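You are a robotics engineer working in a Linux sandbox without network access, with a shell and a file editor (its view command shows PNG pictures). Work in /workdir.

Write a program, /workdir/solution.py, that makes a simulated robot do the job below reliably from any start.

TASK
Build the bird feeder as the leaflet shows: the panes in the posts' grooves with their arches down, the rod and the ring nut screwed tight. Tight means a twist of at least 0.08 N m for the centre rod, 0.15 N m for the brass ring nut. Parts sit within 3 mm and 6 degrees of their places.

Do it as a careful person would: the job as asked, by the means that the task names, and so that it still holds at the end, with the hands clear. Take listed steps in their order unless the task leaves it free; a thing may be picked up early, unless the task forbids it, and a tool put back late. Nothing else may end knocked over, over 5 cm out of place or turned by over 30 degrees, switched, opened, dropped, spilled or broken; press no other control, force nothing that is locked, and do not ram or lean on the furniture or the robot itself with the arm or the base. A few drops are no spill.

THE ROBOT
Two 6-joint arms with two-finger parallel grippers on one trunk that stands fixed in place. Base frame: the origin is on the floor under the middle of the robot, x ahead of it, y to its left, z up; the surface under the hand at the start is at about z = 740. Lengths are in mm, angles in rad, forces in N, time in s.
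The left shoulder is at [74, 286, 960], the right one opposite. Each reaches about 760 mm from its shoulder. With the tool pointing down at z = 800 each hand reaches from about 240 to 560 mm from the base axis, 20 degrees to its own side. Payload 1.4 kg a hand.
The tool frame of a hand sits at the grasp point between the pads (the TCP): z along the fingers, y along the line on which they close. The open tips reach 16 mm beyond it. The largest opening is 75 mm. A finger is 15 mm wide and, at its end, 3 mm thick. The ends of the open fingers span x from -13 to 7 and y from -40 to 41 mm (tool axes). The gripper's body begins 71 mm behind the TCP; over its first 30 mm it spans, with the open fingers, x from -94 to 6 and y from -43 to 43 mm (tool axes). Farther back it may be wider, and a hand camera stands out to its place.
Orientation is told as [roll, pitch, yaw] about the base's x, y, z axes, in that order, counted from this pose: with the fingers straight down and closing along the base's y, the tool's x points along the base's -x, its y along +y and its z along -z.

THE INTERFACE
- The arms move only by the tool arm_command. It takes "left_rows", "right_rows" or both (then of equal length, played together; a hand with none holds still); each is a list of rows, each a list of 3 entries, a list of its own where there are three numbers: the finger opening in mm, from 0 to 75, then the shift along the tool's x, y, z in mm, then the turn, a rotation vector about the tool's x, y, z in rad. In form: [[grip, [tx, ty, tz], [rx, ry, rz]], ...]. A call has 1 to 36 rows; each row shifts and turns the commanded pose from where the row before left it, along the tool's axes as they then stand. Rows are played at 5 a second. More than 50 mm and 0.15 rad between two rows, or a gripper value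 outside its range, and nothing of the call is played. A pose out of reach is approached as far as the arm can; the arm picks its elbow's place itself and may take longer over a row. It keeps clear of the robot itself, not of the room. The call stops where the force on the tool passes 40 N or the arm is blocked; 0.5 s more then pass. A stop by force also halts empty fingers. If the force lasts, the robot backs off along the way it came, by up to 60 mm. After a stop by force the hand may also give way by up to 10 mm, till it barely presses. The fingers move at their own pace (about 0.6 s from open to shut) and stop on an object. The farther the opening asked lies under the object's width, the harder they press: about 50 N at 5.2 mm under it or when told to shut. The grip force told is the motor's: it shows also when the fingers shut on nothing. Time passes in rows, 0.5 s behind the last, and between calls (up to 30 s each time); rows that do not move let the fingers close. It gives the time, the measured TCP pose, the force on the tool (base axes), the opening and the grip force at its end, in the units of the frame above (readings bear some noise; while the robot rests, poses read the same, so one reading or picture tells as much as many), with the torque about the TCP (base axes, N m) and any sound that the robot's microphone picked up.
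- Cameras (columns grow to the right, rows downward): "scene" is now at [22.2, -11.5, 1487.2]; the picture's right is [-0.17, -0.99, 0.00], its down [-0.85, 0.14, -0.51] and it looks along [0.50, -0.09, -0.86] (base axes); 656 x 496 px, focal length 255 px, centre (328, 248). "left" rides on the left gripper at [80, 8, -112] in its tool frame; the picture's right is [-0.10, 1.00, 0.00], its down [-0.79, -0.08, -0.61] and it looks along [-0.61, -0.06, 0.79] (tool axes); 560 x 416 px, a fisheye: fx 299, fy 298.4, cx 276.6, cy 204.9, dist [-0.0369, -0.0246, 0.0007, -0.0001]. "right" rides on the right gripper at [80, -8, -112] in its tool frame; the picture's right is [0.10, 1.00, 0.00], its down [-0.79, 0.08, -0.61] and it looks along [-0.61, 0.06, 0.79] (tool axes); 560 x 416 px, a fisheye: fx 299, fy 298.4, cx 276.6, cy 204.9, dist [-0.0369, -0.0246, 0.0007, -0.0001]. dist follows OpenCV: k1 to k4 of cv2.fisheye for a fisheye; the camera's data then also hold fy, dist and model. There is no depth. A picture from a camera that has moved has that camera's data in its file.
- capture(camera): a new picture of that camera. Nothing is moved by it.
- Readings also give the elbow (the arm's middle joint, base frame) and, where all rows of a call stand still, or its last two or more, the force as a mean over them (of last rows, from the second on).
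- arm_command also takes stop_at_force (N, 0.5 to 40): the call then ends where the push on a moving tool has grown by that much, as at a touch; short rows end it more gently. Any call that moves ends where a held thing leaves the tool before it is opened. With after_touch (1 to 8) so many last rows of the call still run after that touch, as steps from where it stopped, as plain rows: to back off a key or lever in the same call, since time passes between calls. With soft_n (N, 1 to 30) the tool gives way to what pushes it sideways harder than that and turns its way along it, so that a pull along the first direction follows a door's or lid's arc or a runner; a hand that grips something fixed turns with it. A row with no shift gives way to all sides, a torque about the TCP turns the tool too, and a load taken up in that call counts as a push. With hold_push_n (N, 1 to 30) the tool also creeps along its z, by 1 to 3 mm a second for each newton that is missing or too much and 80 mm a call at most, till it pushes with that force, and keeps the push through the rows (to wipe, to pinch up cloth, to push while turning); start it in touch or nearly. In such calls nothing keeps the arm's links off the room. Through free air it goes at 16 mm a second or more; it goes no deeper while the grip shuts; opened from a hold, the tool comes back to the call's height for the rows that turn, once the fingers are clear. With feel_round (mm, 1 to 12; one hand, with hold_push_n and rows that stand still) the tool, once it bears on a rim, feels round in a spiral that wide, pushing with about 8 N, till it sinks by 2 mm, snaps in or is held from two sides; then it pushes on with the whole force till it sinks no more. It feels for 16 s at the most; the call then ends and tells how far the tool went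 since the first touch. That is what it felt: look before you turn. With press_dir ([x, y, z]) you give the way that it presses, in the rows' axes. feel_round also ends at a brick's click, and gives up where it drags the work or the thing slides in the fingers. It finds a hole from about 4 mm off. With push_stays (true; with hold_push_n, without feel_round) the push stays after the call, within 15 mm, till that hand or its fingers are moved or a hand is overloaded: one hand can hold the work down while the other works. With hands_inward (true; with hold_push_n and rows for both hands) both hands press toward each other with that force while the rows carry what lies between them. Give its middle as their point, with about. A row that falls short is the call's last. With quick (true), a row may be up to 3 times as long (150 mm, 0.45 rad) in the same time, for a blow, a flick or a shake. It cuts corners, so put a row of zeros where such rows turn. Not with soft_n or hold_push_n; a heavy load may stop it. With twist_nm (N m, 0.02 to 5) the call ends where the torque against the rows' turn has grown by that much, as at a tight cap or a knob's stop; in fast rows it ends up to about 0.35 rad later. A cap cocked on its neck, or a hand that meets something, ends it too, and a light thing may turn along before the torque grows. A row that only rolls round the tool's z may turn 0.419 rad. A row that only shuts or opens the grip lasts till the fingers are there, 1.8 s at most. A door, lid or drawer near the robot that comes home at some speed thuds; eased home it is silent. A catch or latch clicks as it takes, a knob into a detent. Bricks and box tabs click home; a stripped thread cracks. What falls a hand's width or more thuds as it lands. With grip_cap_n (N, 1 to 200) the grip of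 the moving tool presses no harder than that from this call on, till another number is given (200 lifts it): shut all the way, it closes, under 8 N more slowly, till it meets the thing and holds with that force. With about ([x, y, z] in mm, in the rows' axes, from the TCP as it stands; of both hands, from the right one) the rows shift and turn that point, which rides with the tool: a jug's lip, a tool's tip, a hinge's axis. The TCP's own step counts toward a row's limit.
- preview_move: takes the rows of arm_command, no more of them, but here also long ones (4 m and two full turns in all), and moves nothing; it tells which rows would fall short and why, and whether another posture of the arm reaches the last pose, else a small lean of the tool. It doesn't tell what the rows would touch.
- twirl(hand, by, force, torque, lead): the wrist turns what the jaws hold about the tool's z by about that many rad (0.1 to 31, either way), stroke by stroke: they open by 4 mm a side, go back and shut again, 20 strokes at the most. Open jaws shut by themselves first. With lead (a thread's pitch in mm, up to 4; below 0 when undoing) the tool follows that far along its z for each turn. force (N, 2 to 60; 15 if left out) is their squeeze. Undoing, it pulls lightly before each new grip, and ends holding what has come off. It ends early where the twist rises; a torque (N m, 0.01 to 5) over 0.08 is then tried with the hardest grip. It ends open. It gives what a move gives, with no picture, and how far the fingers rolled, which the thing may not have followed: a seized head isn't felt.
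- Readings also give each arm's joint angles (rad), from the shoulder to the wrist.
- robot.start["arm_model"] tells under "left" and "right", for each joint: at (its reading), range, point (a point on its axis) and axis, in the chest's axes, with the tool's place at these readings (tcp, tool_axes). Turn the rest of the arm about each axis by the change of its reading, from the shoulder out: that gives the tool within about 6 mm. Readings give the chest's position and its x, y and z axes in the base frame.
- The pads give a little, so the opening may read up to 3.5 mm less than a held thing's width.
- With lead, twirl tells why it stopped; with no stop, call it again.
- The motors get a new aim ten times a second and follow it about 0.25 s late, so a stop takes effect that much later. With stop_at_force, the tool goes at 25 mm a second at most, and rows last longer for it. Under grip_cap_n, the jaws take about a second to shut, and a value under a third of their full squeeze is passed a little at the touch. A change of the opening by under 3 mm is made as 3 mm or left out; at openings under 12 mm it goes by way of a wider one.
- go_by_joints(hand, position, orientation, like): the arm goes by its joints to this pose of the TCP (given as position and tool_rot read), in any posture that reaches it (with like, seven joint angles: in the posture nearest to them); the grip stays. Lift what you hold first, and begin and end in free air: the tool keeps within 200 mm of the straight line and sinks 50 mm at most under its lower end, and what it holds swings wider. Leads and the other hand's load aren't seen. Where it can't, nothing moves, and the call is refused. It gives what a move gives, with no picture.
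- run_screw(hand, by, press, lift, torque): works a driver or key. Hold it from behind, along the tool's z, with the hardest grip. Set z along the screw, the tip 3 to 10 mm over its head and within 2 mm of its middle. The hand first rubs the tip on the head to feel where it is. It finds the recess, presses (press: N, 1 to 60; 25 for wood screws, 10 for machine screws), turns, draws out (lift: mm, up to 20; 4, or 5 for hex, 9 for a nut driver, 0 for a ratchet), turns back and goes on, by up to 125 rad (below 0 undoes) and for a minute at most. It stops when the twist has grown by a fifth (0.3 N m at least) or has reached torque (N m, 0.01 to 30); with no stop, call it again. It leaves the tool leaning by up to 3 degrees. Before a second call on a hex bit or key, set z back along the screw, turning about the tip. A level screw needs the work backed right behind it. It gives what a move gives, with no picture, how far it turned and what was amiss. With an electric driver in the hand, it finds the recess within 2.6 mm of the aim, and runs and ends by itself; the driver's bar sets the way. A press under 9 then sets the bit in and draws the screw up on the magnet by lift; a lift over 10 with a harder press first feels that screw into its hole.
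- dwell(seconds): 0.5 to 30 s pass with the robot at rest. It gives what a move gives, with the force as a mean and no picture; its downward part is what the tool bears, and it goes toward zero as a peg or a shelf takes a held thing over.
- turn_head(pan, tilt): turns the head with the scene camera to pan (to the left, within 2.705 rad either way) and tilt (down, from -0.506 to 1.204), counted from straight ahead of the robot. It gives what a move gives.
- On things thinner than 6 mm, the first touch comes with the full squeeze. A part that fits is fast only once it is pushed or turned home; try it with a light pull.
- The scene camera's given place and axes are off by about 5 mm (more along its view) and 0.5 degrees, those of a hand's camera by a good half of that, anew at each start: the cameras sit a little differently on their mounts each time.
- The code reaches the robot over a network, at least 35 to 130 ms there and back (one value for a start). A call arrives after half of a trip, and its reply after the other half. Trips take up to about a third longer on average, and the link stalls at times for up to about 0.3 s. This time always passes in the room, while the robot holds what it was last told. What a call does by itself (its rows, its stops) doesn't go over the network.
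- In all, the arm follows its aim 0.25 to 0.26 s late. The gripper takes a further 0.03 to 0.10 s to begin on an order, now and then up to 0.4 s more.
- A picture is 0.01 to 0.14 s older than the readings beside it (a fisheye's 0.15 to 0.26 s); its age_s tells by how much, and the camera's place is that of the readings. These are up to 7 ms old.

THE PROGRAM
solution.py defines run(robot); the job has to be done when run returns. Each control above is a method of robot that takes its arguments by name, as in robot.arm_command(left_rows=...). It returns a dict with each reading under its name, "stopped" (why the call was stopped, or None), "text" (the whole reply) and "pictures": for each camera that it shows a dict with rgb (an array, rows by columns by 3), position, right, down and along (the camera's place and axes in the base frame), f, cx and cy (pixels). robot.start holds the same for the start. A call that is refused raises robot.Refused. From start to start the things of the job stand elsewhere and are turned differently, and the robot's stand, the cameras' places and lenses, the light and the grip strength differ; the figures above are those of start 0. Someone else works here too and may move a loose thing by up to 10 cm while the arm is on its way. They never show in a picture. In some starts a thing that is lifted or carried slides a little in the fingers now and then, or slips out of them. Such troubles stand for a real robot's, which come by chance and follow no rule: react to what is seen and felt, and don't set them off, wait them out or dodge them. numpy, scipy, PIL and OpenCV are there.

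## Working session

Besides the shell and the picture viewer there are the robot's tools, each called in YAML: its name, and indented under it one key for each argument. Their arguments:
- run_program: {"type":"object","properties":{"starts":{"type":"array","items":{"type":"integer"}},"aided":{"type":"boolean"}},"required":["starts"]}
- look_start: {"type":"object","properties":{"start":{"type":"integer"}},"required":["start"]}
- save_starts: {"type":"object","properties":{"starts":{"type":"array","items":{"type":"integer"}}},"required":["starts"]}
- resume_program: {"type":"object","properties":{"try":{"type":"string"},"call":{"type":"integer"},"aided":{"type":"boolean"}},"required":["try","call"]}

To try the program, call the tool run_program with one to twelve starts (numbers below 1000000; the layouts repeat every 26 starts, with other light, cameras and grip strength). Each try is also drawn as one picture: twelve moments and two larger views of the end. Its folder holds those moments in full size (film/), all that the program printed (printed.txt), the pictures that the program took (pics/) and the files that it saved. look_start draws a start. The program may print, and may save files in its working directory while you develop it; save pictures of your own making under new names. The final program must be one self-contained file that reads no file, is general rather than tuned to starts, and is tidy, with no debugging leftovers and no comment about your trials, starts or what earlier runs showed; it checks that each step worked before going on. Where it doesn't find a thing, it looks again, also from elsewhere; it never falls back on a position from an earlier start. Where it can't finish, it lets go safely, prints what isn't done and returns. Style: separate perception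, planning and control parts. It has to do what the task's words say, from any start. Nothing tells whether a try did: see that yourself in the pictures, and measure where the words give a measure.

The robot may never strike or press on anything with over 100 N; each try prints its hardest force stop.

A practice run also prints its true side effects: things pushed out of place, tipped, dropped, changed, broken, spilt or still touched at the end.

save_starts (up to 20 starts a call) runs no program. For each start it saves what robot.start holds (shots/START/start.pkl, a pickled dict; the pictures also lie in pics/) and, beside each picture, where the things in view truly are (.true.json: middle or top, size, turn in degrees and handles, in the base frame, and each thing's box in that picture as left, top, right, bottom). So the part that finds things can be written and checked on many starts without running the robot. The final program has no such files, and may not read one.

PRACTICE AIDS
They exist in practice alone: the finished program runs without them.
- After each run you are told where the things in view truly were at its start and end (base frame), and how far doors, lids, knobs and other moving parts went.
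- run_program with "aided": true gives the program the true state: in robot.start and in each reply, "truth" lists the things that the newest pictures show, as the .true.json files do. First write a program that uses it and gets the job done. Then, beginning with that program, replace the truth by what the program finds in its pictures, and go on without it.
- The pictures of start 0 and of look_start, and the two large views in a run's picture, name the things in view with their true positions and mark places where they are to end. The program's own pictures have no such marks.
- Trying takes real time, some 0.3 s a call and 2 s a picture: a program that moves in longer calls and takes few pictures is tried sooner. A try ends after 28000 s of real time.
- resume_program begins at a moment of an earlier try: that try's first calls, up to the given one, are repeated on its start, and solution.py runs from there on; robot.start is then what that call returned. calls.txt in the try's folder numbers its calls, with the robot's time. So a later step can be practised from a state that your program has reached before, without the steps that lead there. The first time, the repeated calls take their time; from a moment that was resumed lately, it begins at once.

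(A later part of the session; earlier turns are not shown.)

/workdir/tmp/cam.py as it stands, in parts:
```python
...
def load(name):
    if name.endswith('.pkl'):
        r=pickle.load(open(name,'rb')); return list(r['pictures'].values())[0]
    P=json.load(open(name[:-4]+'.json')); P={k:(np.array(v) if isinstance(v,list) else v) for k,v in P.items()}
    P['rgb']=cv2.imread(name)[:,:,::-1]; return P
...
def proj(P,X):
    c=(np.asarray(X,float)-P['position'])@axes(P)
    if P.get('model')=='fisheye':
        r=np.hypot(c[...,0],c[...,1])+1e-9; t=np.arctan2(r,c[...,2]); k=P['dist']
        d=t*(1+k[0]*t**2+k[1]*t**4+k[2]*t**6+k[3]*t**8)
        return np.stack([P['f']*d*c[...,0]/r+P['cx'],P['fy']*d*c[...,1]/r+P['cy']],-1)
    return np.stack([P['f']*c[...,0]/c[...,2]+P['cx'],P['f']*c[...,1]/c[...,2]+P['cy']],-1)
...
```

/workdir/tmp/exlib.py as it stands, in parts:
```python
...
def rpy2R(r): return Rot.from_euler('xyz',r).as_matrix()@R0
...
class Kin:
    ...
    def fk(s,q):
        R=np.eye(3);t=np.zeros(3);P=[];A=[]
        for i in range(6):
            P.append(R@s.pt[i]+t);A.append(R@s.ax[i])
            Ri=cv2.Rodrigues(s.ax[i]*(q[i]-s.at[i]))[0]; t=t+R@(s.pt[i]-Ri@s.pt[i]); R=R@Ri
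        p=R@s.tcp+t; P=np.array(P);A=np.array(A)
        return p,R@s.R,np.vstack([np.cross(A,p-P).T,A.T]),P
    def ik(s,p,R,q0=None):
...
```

View /workdir/tmp/a.png

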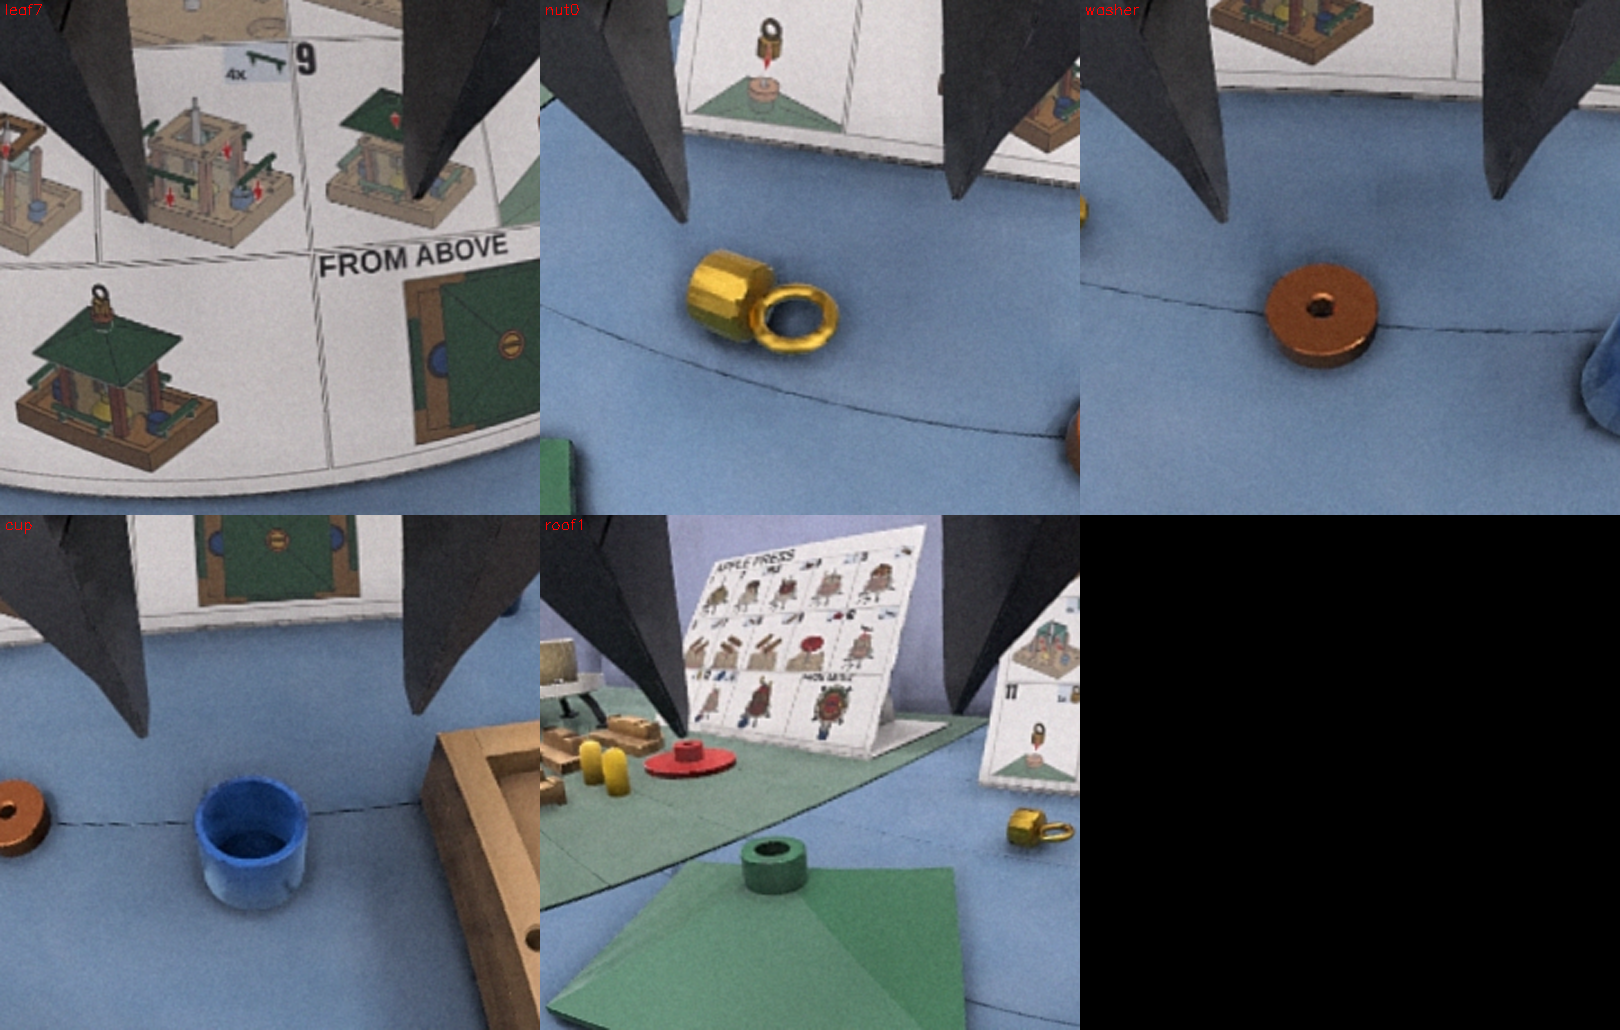

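View /workdir/tmp/b.png

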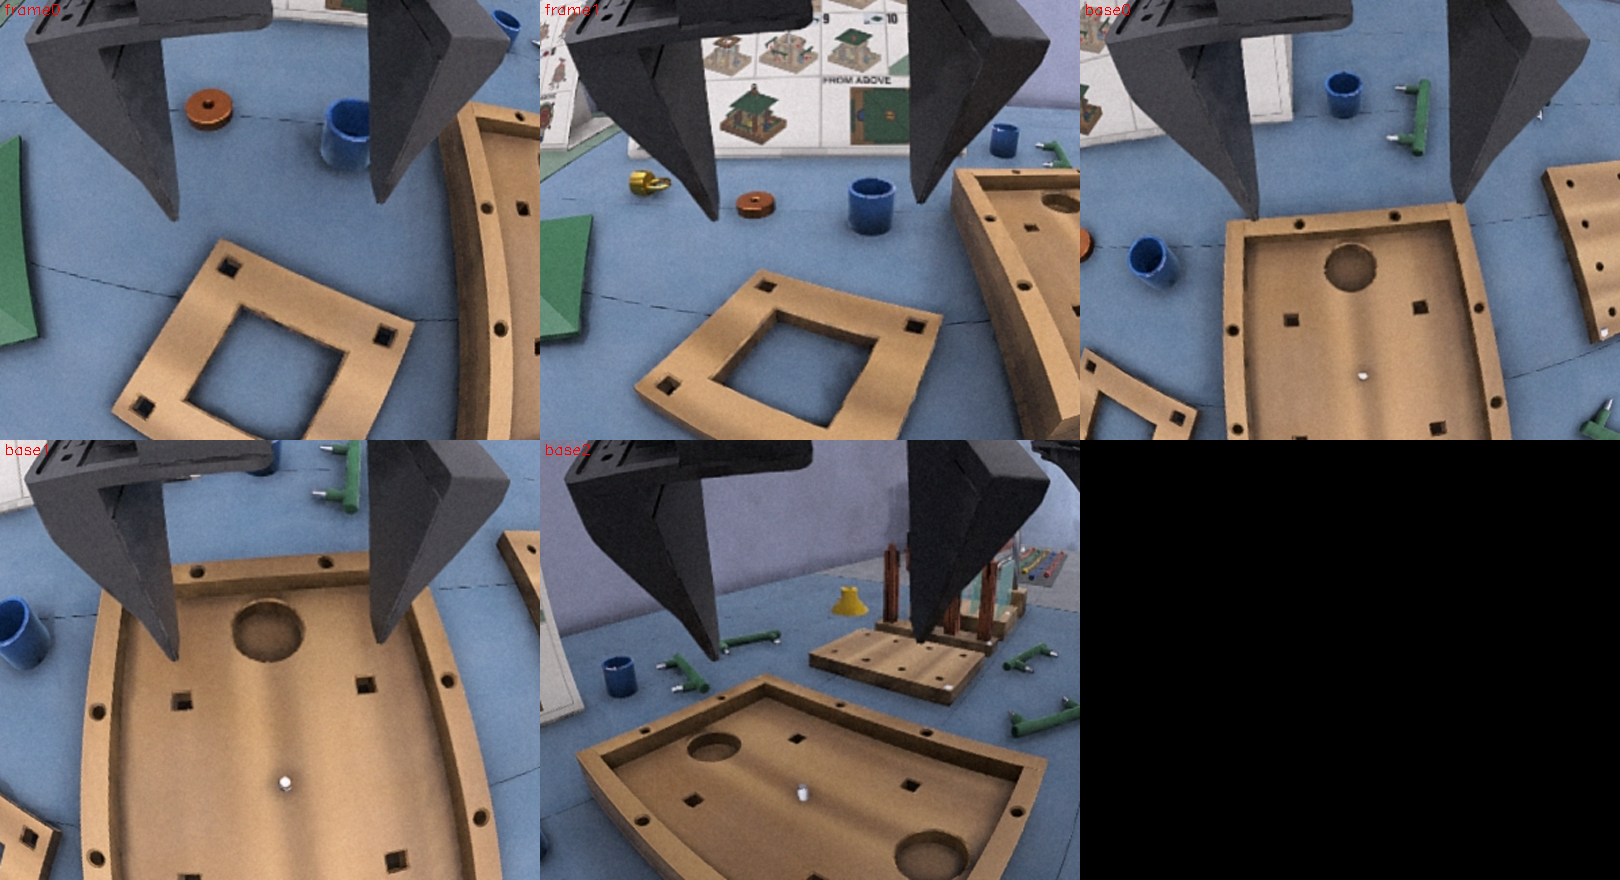

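View /workdir/tmp/c.png

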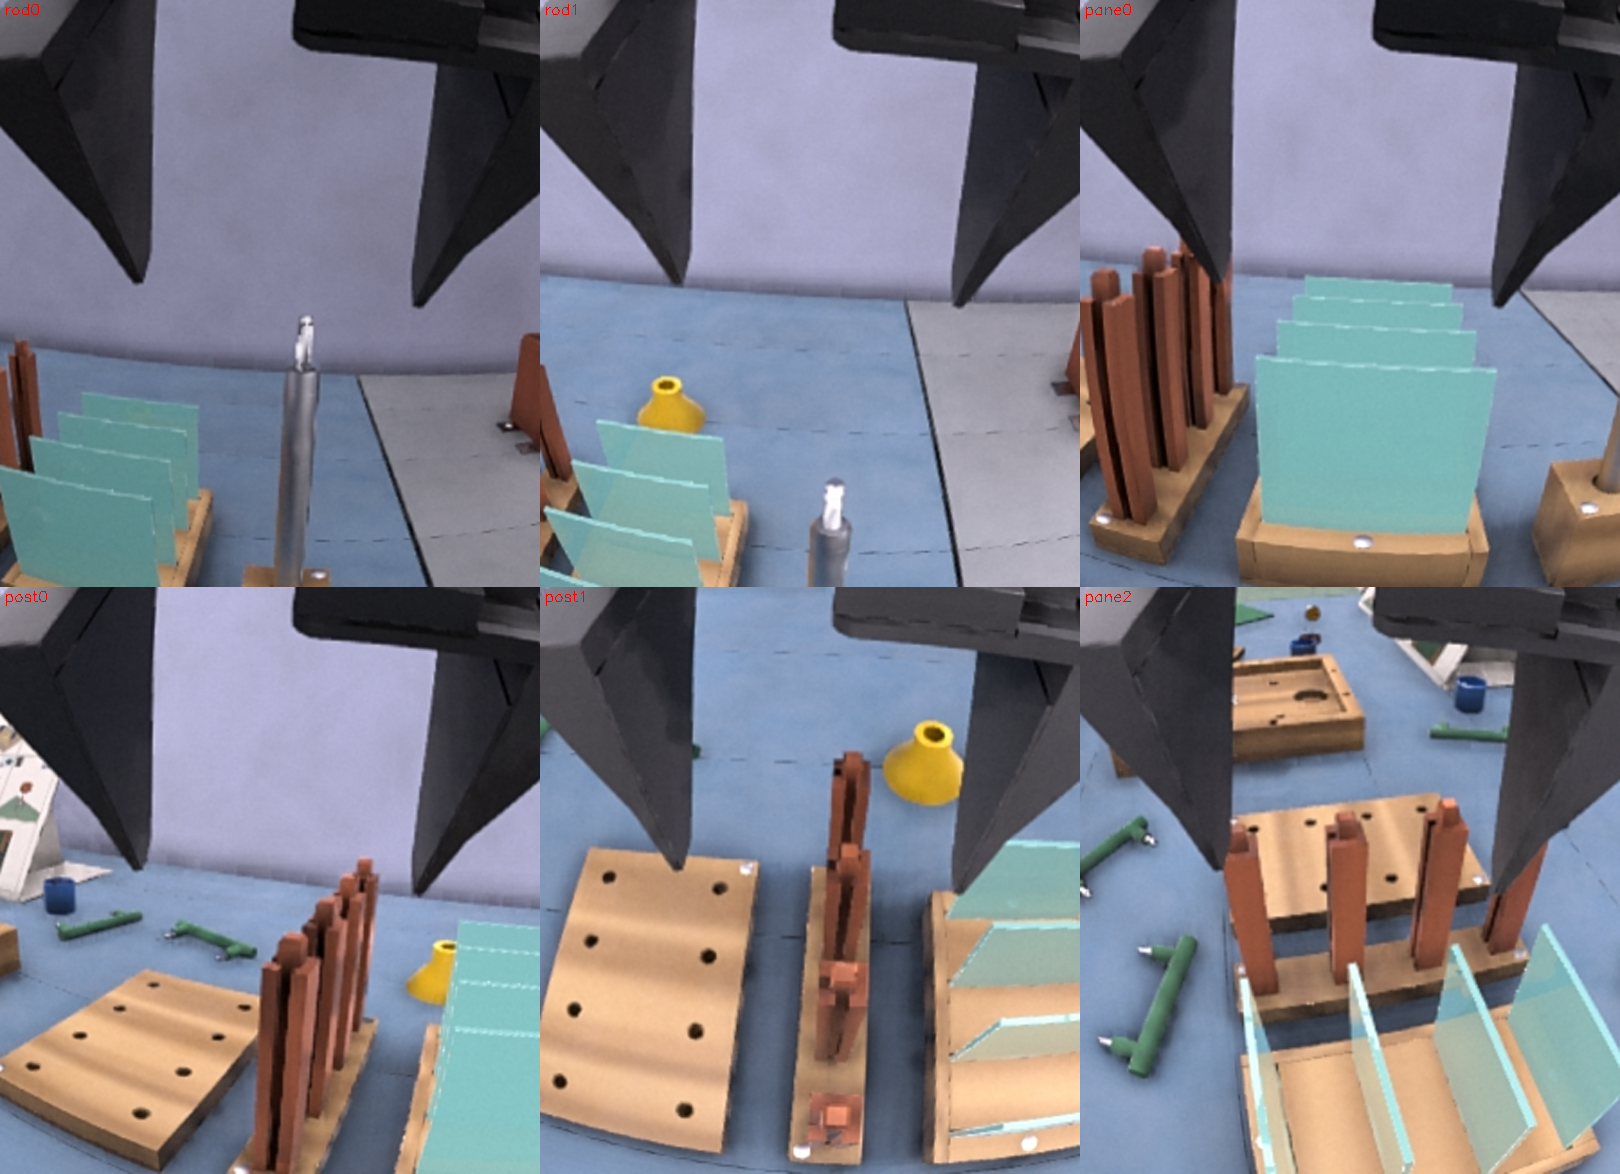

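View /workdir/tmp/d.png

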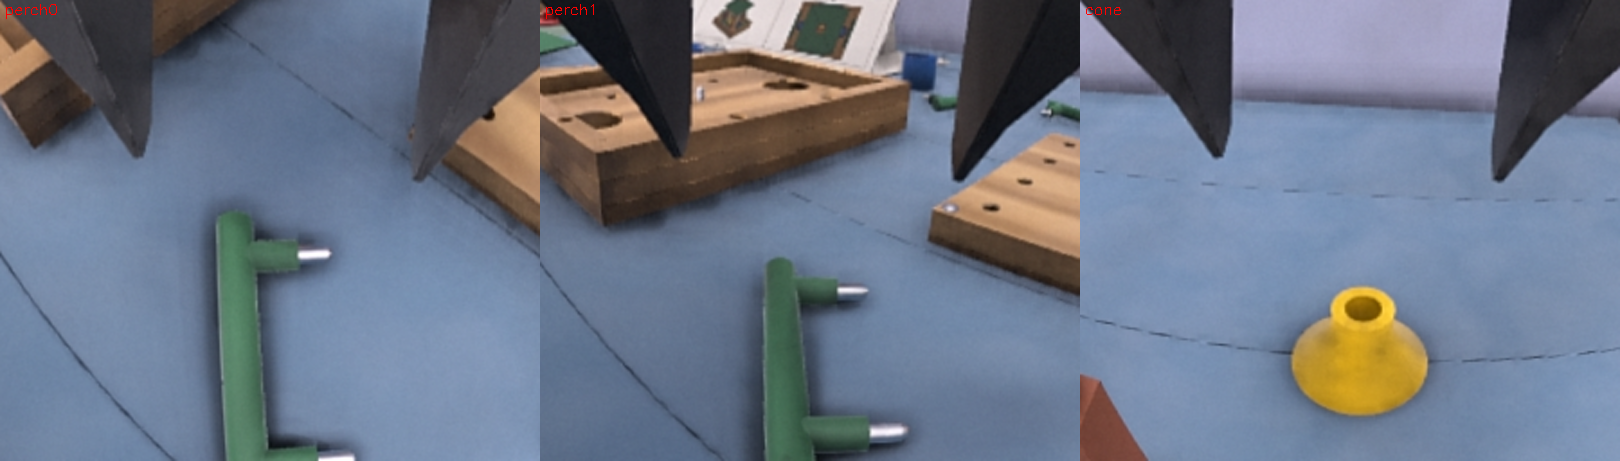

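```bash
cd /workdir; cat >> tmp/exlib.py <<'E'
class J:
    """joint-space driver"""
    def __init__(s,robot):
        s.r=robot; s.last=robot.start; s.g={'left':75,'right':75}
        s.K={a:Kin(robot.start,a) for a in ('left','right')}
        s.q={a:s.K[a].at.copy() for a in s.K}; s.log=[]
    def read(s,h): return np.array(s.last[h+'_joint angles'])[s.K[h].k]
    def rows(s,h,q1,speed=1.0):
        K=s.K[h]; q0=s.q[h]; n=1
        while True:
            T=[K.fk(q0+(q1-q0)*i/n)[:2] for i in range(n+1)]
            out=[[s.g[h],(A[1].T@(B[0]-A[0])).tolist(),Rot.from_matrix(A[1].T@B[1]).as_rotvec().tolist()] for A,B in zip(T,T[1:])]
            if max(max(np.linalg.norm(r[1])/48,np.linalg.norm(r[2])/0.145) for r in out)<=speed: return out
            n+=1
    def goq(s,h,q1,speed=1.0,still=0,tag='',**kw):
        rows=s.rows(h,q1,speed)+[[s.g[h],[0,0,0],[0,0,0]]]*still
        for i in range(0,len(rows),36):
            s.last=s.r.arm_command(**{h+'_rows':rows[i:i+36]},**kw)
        s.q[h]=np.array(q1)
        if 'reach' in s.last['text'] or s.last['stopped']: print('NOTE',s.last['stopped'],[l for l in s.last['text'].split('\n') if 'reach' in l])
        s.log.append(dict(kind='move',tag=tag,hand=h,cmd=np.array(q1),r={k:v for k,v in s.last.items() if k not in('pictures','truth')}))
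    def go(s,h,p,R,**kw):
        q,e=s.K[h].ik(np.array(p,float),R,s.q[h])
        if e>1: print('unreachable',np.round(p),e); return False
        s.goq(h,q,**kw); return True
    def snap(s,c,tag=''):
        r=s.r.capture(camera=c); P=r['pictures'][c]
        s.log.append(dict(kind='pic',tag=tag,hand=c,pic=P,cmd={k:v.copy() for k,v in s.q.items()},r={k:v for k,v in s.last.items() if k not in('pictures','truth')})); return P
    def save(s):
        pickle.dump(dict(start=s.r.start,log=s.log),open('log.pkl','wb'))
CAM={'left':np.array([80,8,-112.]),'right':np.array([80,-8,-112.])}
E
cat tmp/exlib.py > solution.py; cat >> solution.py <<'E'
import time,os
def run(robot):
    t0=time.time(); print('t0',t0,os.cpu_count(),os.getcwd())
    j=J(robot); rng=np.random.default_rng(1)
    B=[t for t in robot.start['truth'] if t['name']=='feeder base'][0]; C=np.array(B['centre'])
    home={'left':([280,380,970],rpy2R([0,-0.3,0.3])),'right':([240,-330,990],rpy2R([0,-0.3,0]))}
    for h in home: j.go(h,*home[h])
    for h in ('left','right'):
        n=0; sy=300 if h=='left' else -300
        az=np.arctan2(C[1]-sy,C[0]-60)
        while n<22:
            R=Rot.from_euler('z',az).as_matrix()@Rot.from_rotvec([rng.uniform(-.6,.6),rng.uniform(-.9,.2),0]).as_matrix()@rpy2R([0,0,rng.uniform(-1.7,1.7)])
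            off=rng.uniform(0.15,0.45); d=R@np.array([-np.sin(off),0,np.cos(off)])
            if d[2]>-0.65: continue
            p=C-rng.uniform(240,360)*d-R@CAM[h]
            if p[2]<880 or p[1]<-120 or (p+R@[-94,0,-71])[2]<900 or (p+R@CAM[h])[2]<900: continue
            q,e=j.K[h].ik(p,R,j.q[h])
            if e>1 or (q<j.K[h].rng[:,0]+0.05).any() or (q>j.K[h].rng[:,1]-0.05).any() or q[2]<0.4: continue
            if min(j.K[h].fk(j.q[h]+(q-j.q[h])*t)[0][2] for t in np.linspace(0,1,8))<875: continue
            j.goq(h,q,still=2); j.snap(h); n+=1
        j.go(h,*home[h])
    j.snap('scene')
    j.save(); print('real',time.time()-t0,time.time())
E
```

```text
(no output)
```

run_program:
  starts: [9,13,17]
  aided: true

```text
start 9: the program ran to its end; ended at 145 s after 93 calls; force stops 0; side effects: none; picture: runs/005_start9/film.png
truly, at the start (base frame, mm): feeder base middle [407.0, 35.0, 759.0], turned 90.0 degrees; seed cone middle [319.0, -409.0, 759.0], turned -35.0 degrees; grooved post middle [466.0, -266.0, 806.0], turned 90.0 degrees; feeder pane middle [464.0, -364.0, 793.0], turned -90.0 degrees; green perch middle [344.0, -193.0, 745.0], turned -179.0 degrees; grooved post middle [512.0, -266.0, 806.0], turned 90.0 degrees; feeder pane middle [504.0, -364.0, 793.0], turned -90.0 degrees; green perch middle [348.0, -295.0, 745.0], turned -137.0 degrees; grooved post middle [558.0, -266.0, 806.0], turned 90.0 degrees; feeder pane middle [544.0, -364.0, 793.0], turned -90.0 degrees; green perch middle [619.0, 34.0, 745.0], turned -93.0 degrees; grooved post middle [604.0, -266.0, 806.0], turned 90.0 degrees; feeder pane middle [584.0, -364.0, 793.0], turned -90.0 degrees; green perch middle [732.0, -122.0, 745.0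], turned -43.0 degrees; top frame middle [495.0, 256.0, 746.0], turned -90.0 degrees; blue water cup middle [303.0, 197.0, 757.0], turned -11.0 degrees
truly, at the end (base frame, mm): feeder base middle [407.0, 35.0, 759.0], turned 90.0 degrees; seed cone middle [319.0, -409.0, 759.0], turned -35.0 degrees; grooved post middle [466.0, -266.0, 806.0], turned 90.0 degrees; feeder pane middle [464.0, -364.0, 793.0], turned -90.0 degrees; green perch middle [344.0, -193.0, 745.0], turned -179.0 degrees; grooved post middle [512.0, -266.0, 806.0], turned 90.0 degrees; feeder pane middle [504.0, -364.0, 793.0], turned -90.0 degrees; green perch middle [348.0, -295.0, 745.0], turned -137.0 degrees; grooved post middle [558.0, -266.0, 806.0], turned 90.0 degrees; feeder pane middle [544.0, -364.0, 793.0], turned -90.0 degrees; green perch middle [619.0, 34.0, 745.0], turned -93.0 degrees; grooved post middle [604.0, -266.0, 806.0], turned 90.0 degrees; feeder pane middle [584.0, -364.0, 793.0], turned -90.0 degrees; green perch middle [732.0, -122.0, 745.0], turned -43.0 degrees; top frame middle [495.0, 256.0, 746.0], turned -90.0 degrees; blue water cup middle [303.0, 197.0, 757.0], turned -11.0 degrees
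t0 1798464277.3301983 2 /workdir/runs/005_start9
real 156.59782552719116 1798464433.9280264

start 13: the program ran to its end; ended at 142 s after 93 calls; force stops 0; side effects: none; picture: runs/005_start13/film.png
truly, at the start (base frame, mm): feeder base middle [435.0, 44.0, 759.0], turned -12.0 degrees; seed cone middle [564.0, -513.0, 759.0], turned 20.0 degrees; grooved post middle [416.0, -266.0, 806.0], turned 90.0 degrees; feeder pane middle [414.0, -364.0, 793.0], turned -90.0 degrees; green perch middle [276.0, -143.0, 745.0], turned -95.0 degrees; grooved post middle [462.0, -266.0, 806.0], turned 90.0 degrees; feeder pane middle [454.0, -364.0, 793.0], turned -90.0 degrees; green perch middle [653.0, -231.0, 745.0], turned -143.0 degrees; grooved post middle [508.0, -266.0, 806.0], turned 90.0 degrees; feeder pane middle [494.0, -364.0, 793.0], turned -90.0 degrees; green perch middle [652.0, -26.0, 745.0], turned 121.0 degrees; grooved post middle [554.0, -266.0, 806.0], turned 90.0 degrees; feeder pane middle [534.0, -364.0, 793.0], turned -90.0 degrees; green perch middle [658.0, -392.0, 745.0], turned -49.0 degrees; top frame middle [366.0, 250.0, 746.0], turned -71.0 degrees; blue water cup middle [561.0, 263.0, 757.0], turned -164.0 degrees
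truly, at the end (base frame, mm): feeder base middle [435.0, 44.0, 759.0], turned -12.0 degrees; seed cone middle [564.0, -513.0, 759.0], turned 20.0 degrees; grooved post middle [416.0, -266.0, 806.0], turned 90.0 degrees; feeder pane middle [414.0, -364.0, 793.0], turned -90.0 degrees; green perch middle [276.0, -143.0, 745.0], turned -95.0 degrees; grooved post middle [462.0, -266.0, 806.0], turned 90.0 degrees; feeder pane middle [454.0, -364.0, 793.0], turned -90.0 degrees; green perch middle [653.0, -231.0, 745.0], turned -143.0 degrees; grooved post middle [508.0, -266.0, 806.0], turned 90.0 degrees; feeder pane middle [494.0, -364.0, 793.0], turned -90.0 degrees; green perch middle [652.0, -26.0, 745.0], turned 121.0 degrees; grooved post middle [554.0, -266.0, 806.0], turned 90.0 degrees; feeder pane middle [534.0, -364.0, 793.0], turned -90.0 degrees; green perch middle [658.0, -392.0, 745.0], turned -49.0 degrees; top frame middle [366.0, 250.0, 746.0], turned -71.0 degrees; blue water cup middle [561.0, 263.0, 757.0], turned -164.0 degrees
t0 1798464277.3037014 2 /workdir/runs/005_start13
real 157.10727667808533 1798464434.4109812

start 17: the program ran to its end; ended at 135 s after 93 calls; force stops 0; side effects: none; picture: runs/005_start17/film.png
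truly, at the start (base frame, mm): feeder base middle [400.0, 90.0, 759.0], turned -13.0 degrees; seed cone middle [559.0, -425.0, 759.0], turned -74.0 degrees; grooved post middle [416.0, -216.0, 806.0], turned 90.0 degrees; feeder pane middle [414.0, -314.0, 793.0], turned -90.0 degrees; green perch middle [268.0, -379.0, 745.0], turned 134.0 degrees; grooved post middle [462.0, -216.0, 806.0], turned 90.0 degrees; feeder pane middle [454.0, -314.0, 793.0], turned -90.0 degrees; green perch middle [667.0, -165.0, 745.0], turned 121.0 degrees; grooved post middle [508.0, -216.0, 806.0], turned 90.0 degrees; feeder pane middle [494.0, -314.0, 793.0], turned -90.0 degrees; green perch middle [669.0, 4.0, 745.0], turned 36.0 degrees; grooved post middle [554.0, -216.0, 806.0], turned 90.0 degrees; feeder pane middle [534.0, -314.0, 793.0], turned -90.0 degrees; green perch middle [321.0, -118.0, 745.0], turned -61.0 degrees; top frame middle [481.0, 306.0, 746.0], turned -89.0 degrees; blue water cup middle [354.0, 260.0, 757.0], turned 56.0 degrees
truly, at the end (base frame, mm): feeder base middle [400.0, 90.0, 759.0], turned -13.0 degrees; seed cone middle [559.0, -425.0, 759.0], turned -74.0 degrees; grooved post middle [416.0, -216.0, 806.0], turned 90.0 degrees; feeder pane middle [414.0, -314.0, 793.0], turned -90.0 degrees; green perch middle [268.0, -379.0, 745.0], turned 134.0 degrees; grooved post middle [462.0, -216.0, 806.0], turned 90.0 degrees; feeder pane middle [454.0, -314.0, 793.0], turned -90.0 degrees; green perch middle [667.0, -165.0, 745.0], turned 121.0 degrees; grooved post middle [508.0, -216.0, 806.0], turned 90.0 degrees; feeder pane middle [494.0, -314.0, 793.0], turned -90.0 degrees; green perch middle [669.0, 4.0, 745.0], turned 36.0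 degrees; grooved post middle [554.0, -216.0, 806.0], turned 90.0 degrees; feeder pane middle [534.0, -314.0, 793.0], turned -90.0 degrees; green perch middle [321.0, -118.0, 745.0], turned -61.0 degrees; top frame middle [481.0, 306.0, 746.0], turned -89.0 degrees; blue water cup middle [354.0, 260.0, 757.0], turned 56.0 degrees
t0 1798464277.329674 2 /workdir/runs/005_start17
real 152.65076780319214 1798464429.9804444
```

```bash
ls /workdir/runs
```

```text
002_start1
003_start1
004_start1
005_start13
005_start17
005_start9
```

```bash
cd /workdir/tmp; cat > an1.py <<'E'
from exlib import *
np.set_printoptions(precision=3,suppress=True,linewidth=200)
for s in (9,13,17):
  D=pickle.load(open(f'../runs/005_start{s}/log.pkl','rb'))
  for h in ('left','right'):
    K=Kin(D['start'],h); E=[];T=[];S=[];qp=K.at; fe=[]
    for L in D['log']:
        if L['kind']!='move' or L['hand']!=h: continue
        r=L['r']; q=np.array(r[h+'_joint angles'])[K.k]
        p,R,Jm,_=K.fk(q); Jm=Jm.copy(); Jm[:3]/=1000
        fe.append(np.r_[p-r[h+'_position'],np.degrees(Rot.from_matrix(R@rpy2R(r[h+'_tool_rot']).T).as_rotvec())])
        E.append(L['cmd']-q); T.append(Jm.T@np.r_[r[h+'_force'],r[h+'_moment']]); S.append(np.sign(L['cmd']-qp)); qp=L['cmd']
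    E,T,S=map(np.array,(E,T,S))
    print(s,h,'fk err rms',np.std(fe,0),np.mean(fe,0))
    for i in range(6):
        A=np.c_[E[:,i],np.ones(len(E))]; c=np.linalg.lstsq(A,T[:,i],rcond=None)[0]
        print('  j',i,'k',c.round(2),'res',np.std(A@c-T[:,i]).round(3),'E mean %.4f sd %.4f'%(E[:,i].mean(),E[:,i].std()),'E*S %.4f sd %.4f'%((E[:,i]*S[:,i]).mean(),(E[:,i]*S[:,i]).std()),'|T|',np.abs(T[:,i]).mean().round(3),np.abs(T[:,i]).max().round(3))
    if s==9 and h=='left': print(np.c_[E*1000,T])
E
python3 an1.py
```

```text
9 left fk err rms [0.203 0.298 0.344 0.046 0.059 0.048] [ 0.101  0.142 -0.022  0.011 -0.001 -0.012]
  j 0 k [-36.1   -0.16] res 0.21 E mean -0.0001 sd 0.0034 E*S 0.0022 sd 0.0026 |T| 0.208 0.724
  j 1 k [20.11  0.07] res 0.213 E mean -0.0006 sd 0.0056 E*S 0.0047 sd 0.0031 |T| 0.193 0.691
  j 2 k [-51.8  -0. ] res 0.514 E mean -0.0005 sd 0.0056 E*S 0.0040 sd 0.0039 |T| 0.462 1.62
  j 3 k [25.96  0.01] res 0.418 E mean -0.0003 sd 0.0052 E*S 0.0032 sd 0.0040 |T| 0.299 1.374
  j 4 k [6.13 0.05] res 0.09 E mean -0.0003 sd 0.0043 E*S 0.0032 sd 0.0029 |T| 0.077 0.261
  j 5 k [-4.83 -0.01] res 0.066 E mean 0.0005 sd 0.0042 E*S 0.0024 sd 0.0034 |T| 0.054 0.213
[[  4.281  -7.539   7.33   -4.943   3.085   6.548   0.15   -0.334  -0.861  -0.478  -0.116   0.098]
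 [  2.841   3.001  -3.422   0.814   2.892  -2.714  -0.203   0.266   0.313   0.104   0.034   0.041]
 [  2.537   3.095  -6.253   5.242   0.694  -0.265  -0.483   0.101   0.486   0.302   0.047   0.056]
 [ -0.381   2.119  -3.384   3.749  -2.106   6.85   -0.394   0.691   1.62    1.374   0.092  -0.213]
 [  4.341  -8.257   2.437  -4.01    8.372  -2.624  -0.071  -0.172  -0.289  -0.148   0.06   -0.014]
 [ -2.265  -1.098   2.388   0.567  -5.393  -7.1    -0.031  -0.313  -0.578  -0.302   0.04   -0.055]
 [ -0.972  -8.292   2.882  -1.881  -0.986   6.12   -0.03    0.03   -0.317  -0.269   0.039   0.039]
 [  2.124  -7.562   2.161  -0.142   3.869   0.498  -0.185   0.001  -0.21   -0.179   0.101  -0.033]
 [  2.463  10.206 -12.967   8.302   1.783   5.935  -0.148   0.312   0.506   0.301   0.007  -0.077]
 [ -5.346  -0.536  -2.083   2.573  -4.504  -2.764   0.23   -0.343  -1.503  -1.235  -0.124   0.02 ]
 [  1.429  -3.388   9.1    -4.584  -1.328  -4.121   0.031  -0.007  -0.261  -0.183  -0.012  -0.033]
 [ -3.149   0.166  -0.194   0.27   -2.311   1.507  -0.235   0.118   0.443   0.256   0.137  -0.135]
 [ -1.109   2.65   -4.979   3.728  -2.487   1.663   0.017   0.266   0.485   0.245   0.064  -0.044]
 [  1.365   4.696   1.749  -4.448   4.336  -2.639  -0.09    0.117   0.414   0.285   0.021  -0.046]
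 [  4.571   8.24  -12.029  12.25    0.22    9.047  -0.724   0.384   0.59    0.333   0.256  -0.075]
 [  0.358  -4.407   0.586  -2.581  -3.557   1.663  -0.14    0.053  -0.229  -0.187   0.07   -0.01 ]
 [  1.63  -10.102  10.74   -9.578   1.967   1.595  -0.527  -0.087  -0.287  -0.166   0.261  -0.061]
 [  0.73    5.312  -2.661  -0.172   1.757   0.22   -0.128  -0.041   0.209   0.196   0.037   0.014]
 [ -3.097  -7.145   5.747 -11.385  -6.086  -1.204  -0.06   -0.052  -0.073  -0.018  -0.002   0.044]
 [ -1.971   1.7    -1.603  -4.759   5.909  -0.374  -0.246   0.167   0.27    0.075  -0.004   0.062]
 [ -2.496   3.45   -6.024   4.906  -3.903  -2.345   0.102   0.225   0.247   0.063  -0.064   0.056]
 [ -4.133   3.9    -0.804  -0.425  -3.589   2.683  -0.003  -0.202  -0.293  -0.125   0.021   0.014]
 [  3.401  -5.509   0.471   0.039   4.657   1.431  -0.667   0.257   0.228   0.049   0.179   0.01 ]
 [ -9.752   0.411  -0.628  -0.958 -10.953  -7.477   0.099  -0.086  -0.378  -0.299  -0.056   0.053]]
9 right fk err rms [0.268 0.224 0.317 0.054 0.063 0.056] [ 0.151  0.184  0.039  0.006 -0.005 -0.025]
  j 0 k [-30.06  -0.05] res 0.27 E mean -0.0011 sd 0.0024 E*S 0.0014 sd 0.0022 |T| 0.222 0.611
  j 1 k [7.86 0.07] res 0.286 E mean 0.0024 sd 0.0069 E*S 0.0057 sd 0.0046 |T| 0.248 0.688
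  j 2 k [-19.95  -0.02] res 0.467 E mean -0.0039 sd 0.0098 E*S 0.0046 sd 0.0095 |T| 0.412 1.082
  j 3 k [11.01  0.01] res 0.318 E mean 0.0031 sd 0.0067 E*S 0.0032 sd 0.0067 |T| 0.279 0.652
  j 4 k [-0.67  0.  ] res 0.126 E mean -0.0018 sd 0.0039 E*S 0.0035 sd 0.0025 |T| 0.097 0.297
  j 5 k [-0.56 -0.02] res 0.051 E mean -0.0008 sd 0.0031 E*S 0.0020 sd 0.0025 |T| 0.044 0.138
13 left fk err rms [0.235 0.243 0.263 0.052 0.075 0.056] [ 0.175 -0.031 -0.073 -0.009  0.011  0.018]
  j 0 k [-43.65  -0.02] res 0.201 E mean 0.0005 sd 0.0033 E*S 0.0026 sd 0.0021 |T| 0.195 0.635
  j 1 k [21.06 -0.01] res 0.191 E mean 0.0013 sd 0.0049 E*S 0.0040 sd 0.0031 |T| 0.168 0.522
  j 2 k [-58.03  -0.25] res 0.397 E mean -0.0029 sd 0.0055 E*S 0.0030 sd 0.0054 |T| 0.426 1.198
  j 3 k [12.5  -0.11] res 0.352 E mean 0.0032 sd 0.0045 E*S 0.0011 sd 0.0054 |T| 0.307 0.86
  j 4 k [6.95 0.01] res 0.095 E mean -0.0001 sd 0.0043 E*S 0.0031 sd 0.0030 |T| 0.083 0.217
  j 5 k [-2.14 -0.01] res 0.053 E mean 0.0008 sd 0.0045 E*S 0.0038 sd 0.0025 |T| 0.045 0.131
13 right fk err rms [0.236 0.257 0.31  0.044 0.062 0.061] [ 0.15  -0.059 -0.045  0.028 -0.002  0.011]
  j 0 k [-5.86  0.1 ] res 0.29 E mean -0.0011 sd 0.0023 E*S 0.0014 sd 0.0022 |T| 0.206 0.913
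  j 1 k [22.   -0.09] res 0.387 E mean 0.0004 sd 0.0056 E*S 0.0043 sd 0.0036 |T| 0.316 1.35
  j 2 k [-64.28  -0.16] res 0.533 E mean -0.0001 sd 0.0061 E*S 0.0027 sd 0.0055 |T| 0.536 1.753
  j 3 k [29.87 -0.06] res 0.434 E mean -0.0010 sd 0.0048 E*S 0.0022 sd 0.0044 |T| 0.349 1.302
  j 4 k [-7.55 -0.01] res 0.092 E mean -0.0011 sd 0.0043 E*S 0.0036 sd 0.0027 |T| 0.073 0.216
  j 5 k [-0.05 -0.01] res 0.062 E mean -0.0002 sd 0.0040 E*S 0.0033 sd 0.0021 |T| 0.053 0.128
17 left fk err rms [0.259 0.244 0.264 0.069 0.065 0.05 ] [-0.041  0.021  0.057  0.016  0.012 -0.001]
  j 0 k [21.1   0.02] res 0.278 E mean 0.0006 sd 0.0031 E*S 0.0020 sd 0.0025 |T| 0.229 0.736
  j 1 k [9.01 0.09] res 0.193 E mean -0.0019 sd 0.0065 E*S 0.0050 sd 0.0046 |T| 0.168 0.374
  j 2 k [-29.59  -0.02] res 0.457 E mean -0.0007 sd 0.0062 E*S 0.0024 sd 0.0058 |T| 0.429 0.9
  j 3 k [15.06 -0.07] res 0.364 E mean 0.0030 sd 0.0055 E*S 0.0015 sd 0.0061 |T| 0.317 0.838
  j 4 k [-5.21 -0.01] res 0.115 E mean -0.0001 sd 0.0043 E*S 0.0034 sd 0.0026 |T| 0.09 0.271
  j 5 k [-6.34 -0.01] res 0.054 E mean -0.0010 sd 0.0040 E*S 0.0027 sd 0.0031 |T| 0.052 0.099
17 right fk err rms [0.264 0.293 0.264 0.062 0.053 0.046] [ 0.032  0.2    0.275  0.009 -0.016  0.007]
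  j 0 k [-20.88   0.05] res 0.228 E mean 0.0009 sd 0.0027 E*S 0.0010 sd 0.0027 |T| 0.19 0.606
  j 1 k [14.87  0.06] res 0.243 E mean 0.0000 sd 0.0056 E*S 0.0045 sd 0.0034 |T| 0.224 0.508
  j 2 k [-37.3    0.16] res 0.589 E mean 0.0012 sd 0.0048 E*S 0.0035 sd 0.0036 |T| 0.534 1.511
  j 3 k [19.16  0.11] res 0.486 E mean -0.0000 sd 0.0046 E*S 0.0018 sd 0.0042 |T| 0.405 1.326
  j 4 k [-1.43  0.01] res 0.085 E mean 0.0001 sd 0.0037 E*S 0.0029 sd 0.0023 |T| 0.073 0.233
  j 5 k [-1.76 -0.06] res 0.077 E mean 0.0010 sd 0.0046 E*S 0.0038 sd 0.0028 |T| 0.075 0.311
```

```bash
cd /workdir/tmp; cat > an2.py <<'E'
from exlib import *
from cam import *
D=pickle.load(open(f'../runs/005_start13/log.pkl','rb'))
B=[t for t in D['start']['truth'] if t['name']=='feeder base'][0]; C=np.array(B['centre']); Rz=Rot.from_euler('z',B['yaw'],degrees=True).as_matrix()
ims=[]
for L in [L for L in D['log'] if L['kind']=='pic'][16:28]:
    P=L['pic']; im=P['rgb'][:,:,::-1].copy()
    c=np.array([[-120,-90],[120,-90],[120,90],[-120,90],[-120,-90]])
    pts=np.vstack([np.linspace(a,b,30) for a,b in zip(c,c[1:])]); X=np.c_[pts,np.full(len(pts),20)]@Rz.T+C
    for u in proj(P,X): cv2.circle(im,(int(u[0]),int(u[1])),1,(0,0,255),-1)
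    ims.append(cv2.resize(im[::-1,::-1],None,fx=.7,fy=.7,interpolation=cv2.INTER_AREA))
cv2.imwrite('a.png',np.vstack([np.hstack(ims[i:i+4]) for i in (0,4,8)]))
E
python3 an2.py
```

```text
(no output)
```

View /workdir/tmp/a.png

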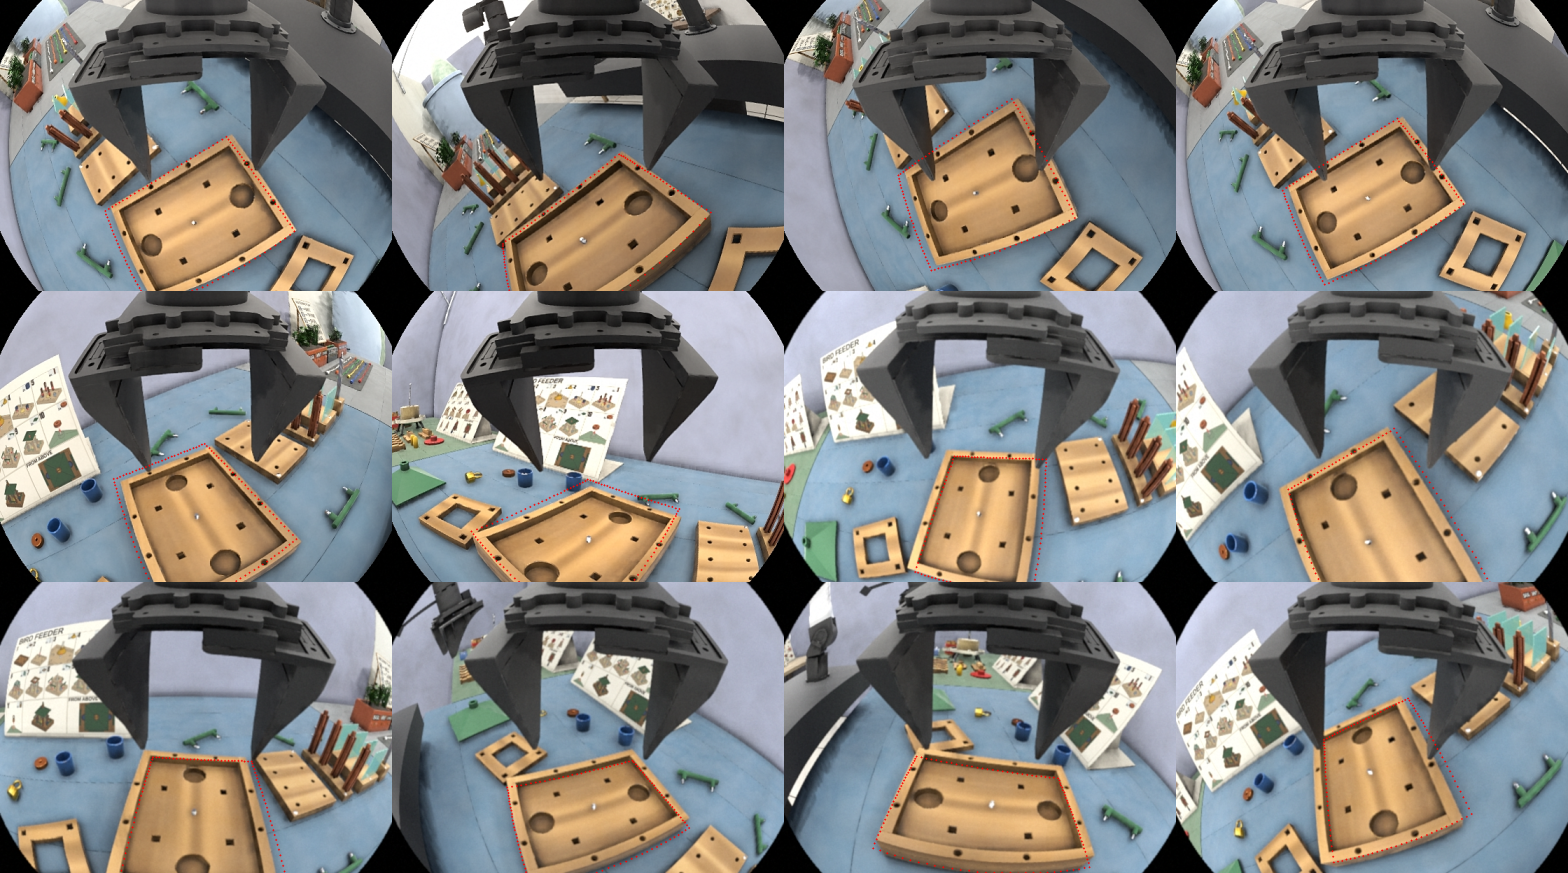

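```bash
cd /workdir/tmp; cat > an3.py <<'E'
from exlib import *
from cam import *
D=pickle.load(open(f'../runs/005_start13/log.pkl','rb'))
Ls=[L for L in D['log'] if L['kind']=='pic']
P=Ls[18]['pic']; im=P['rgb'][::-1,::-1,::-1]
cv2.imwrite('a.png',cv2.resize(im[170:400,150:430],None,fx=5,fy=5,interpolation=cv2.INTER_NEAREST))
E
python3 an3.py
```

```text
(no output)
```

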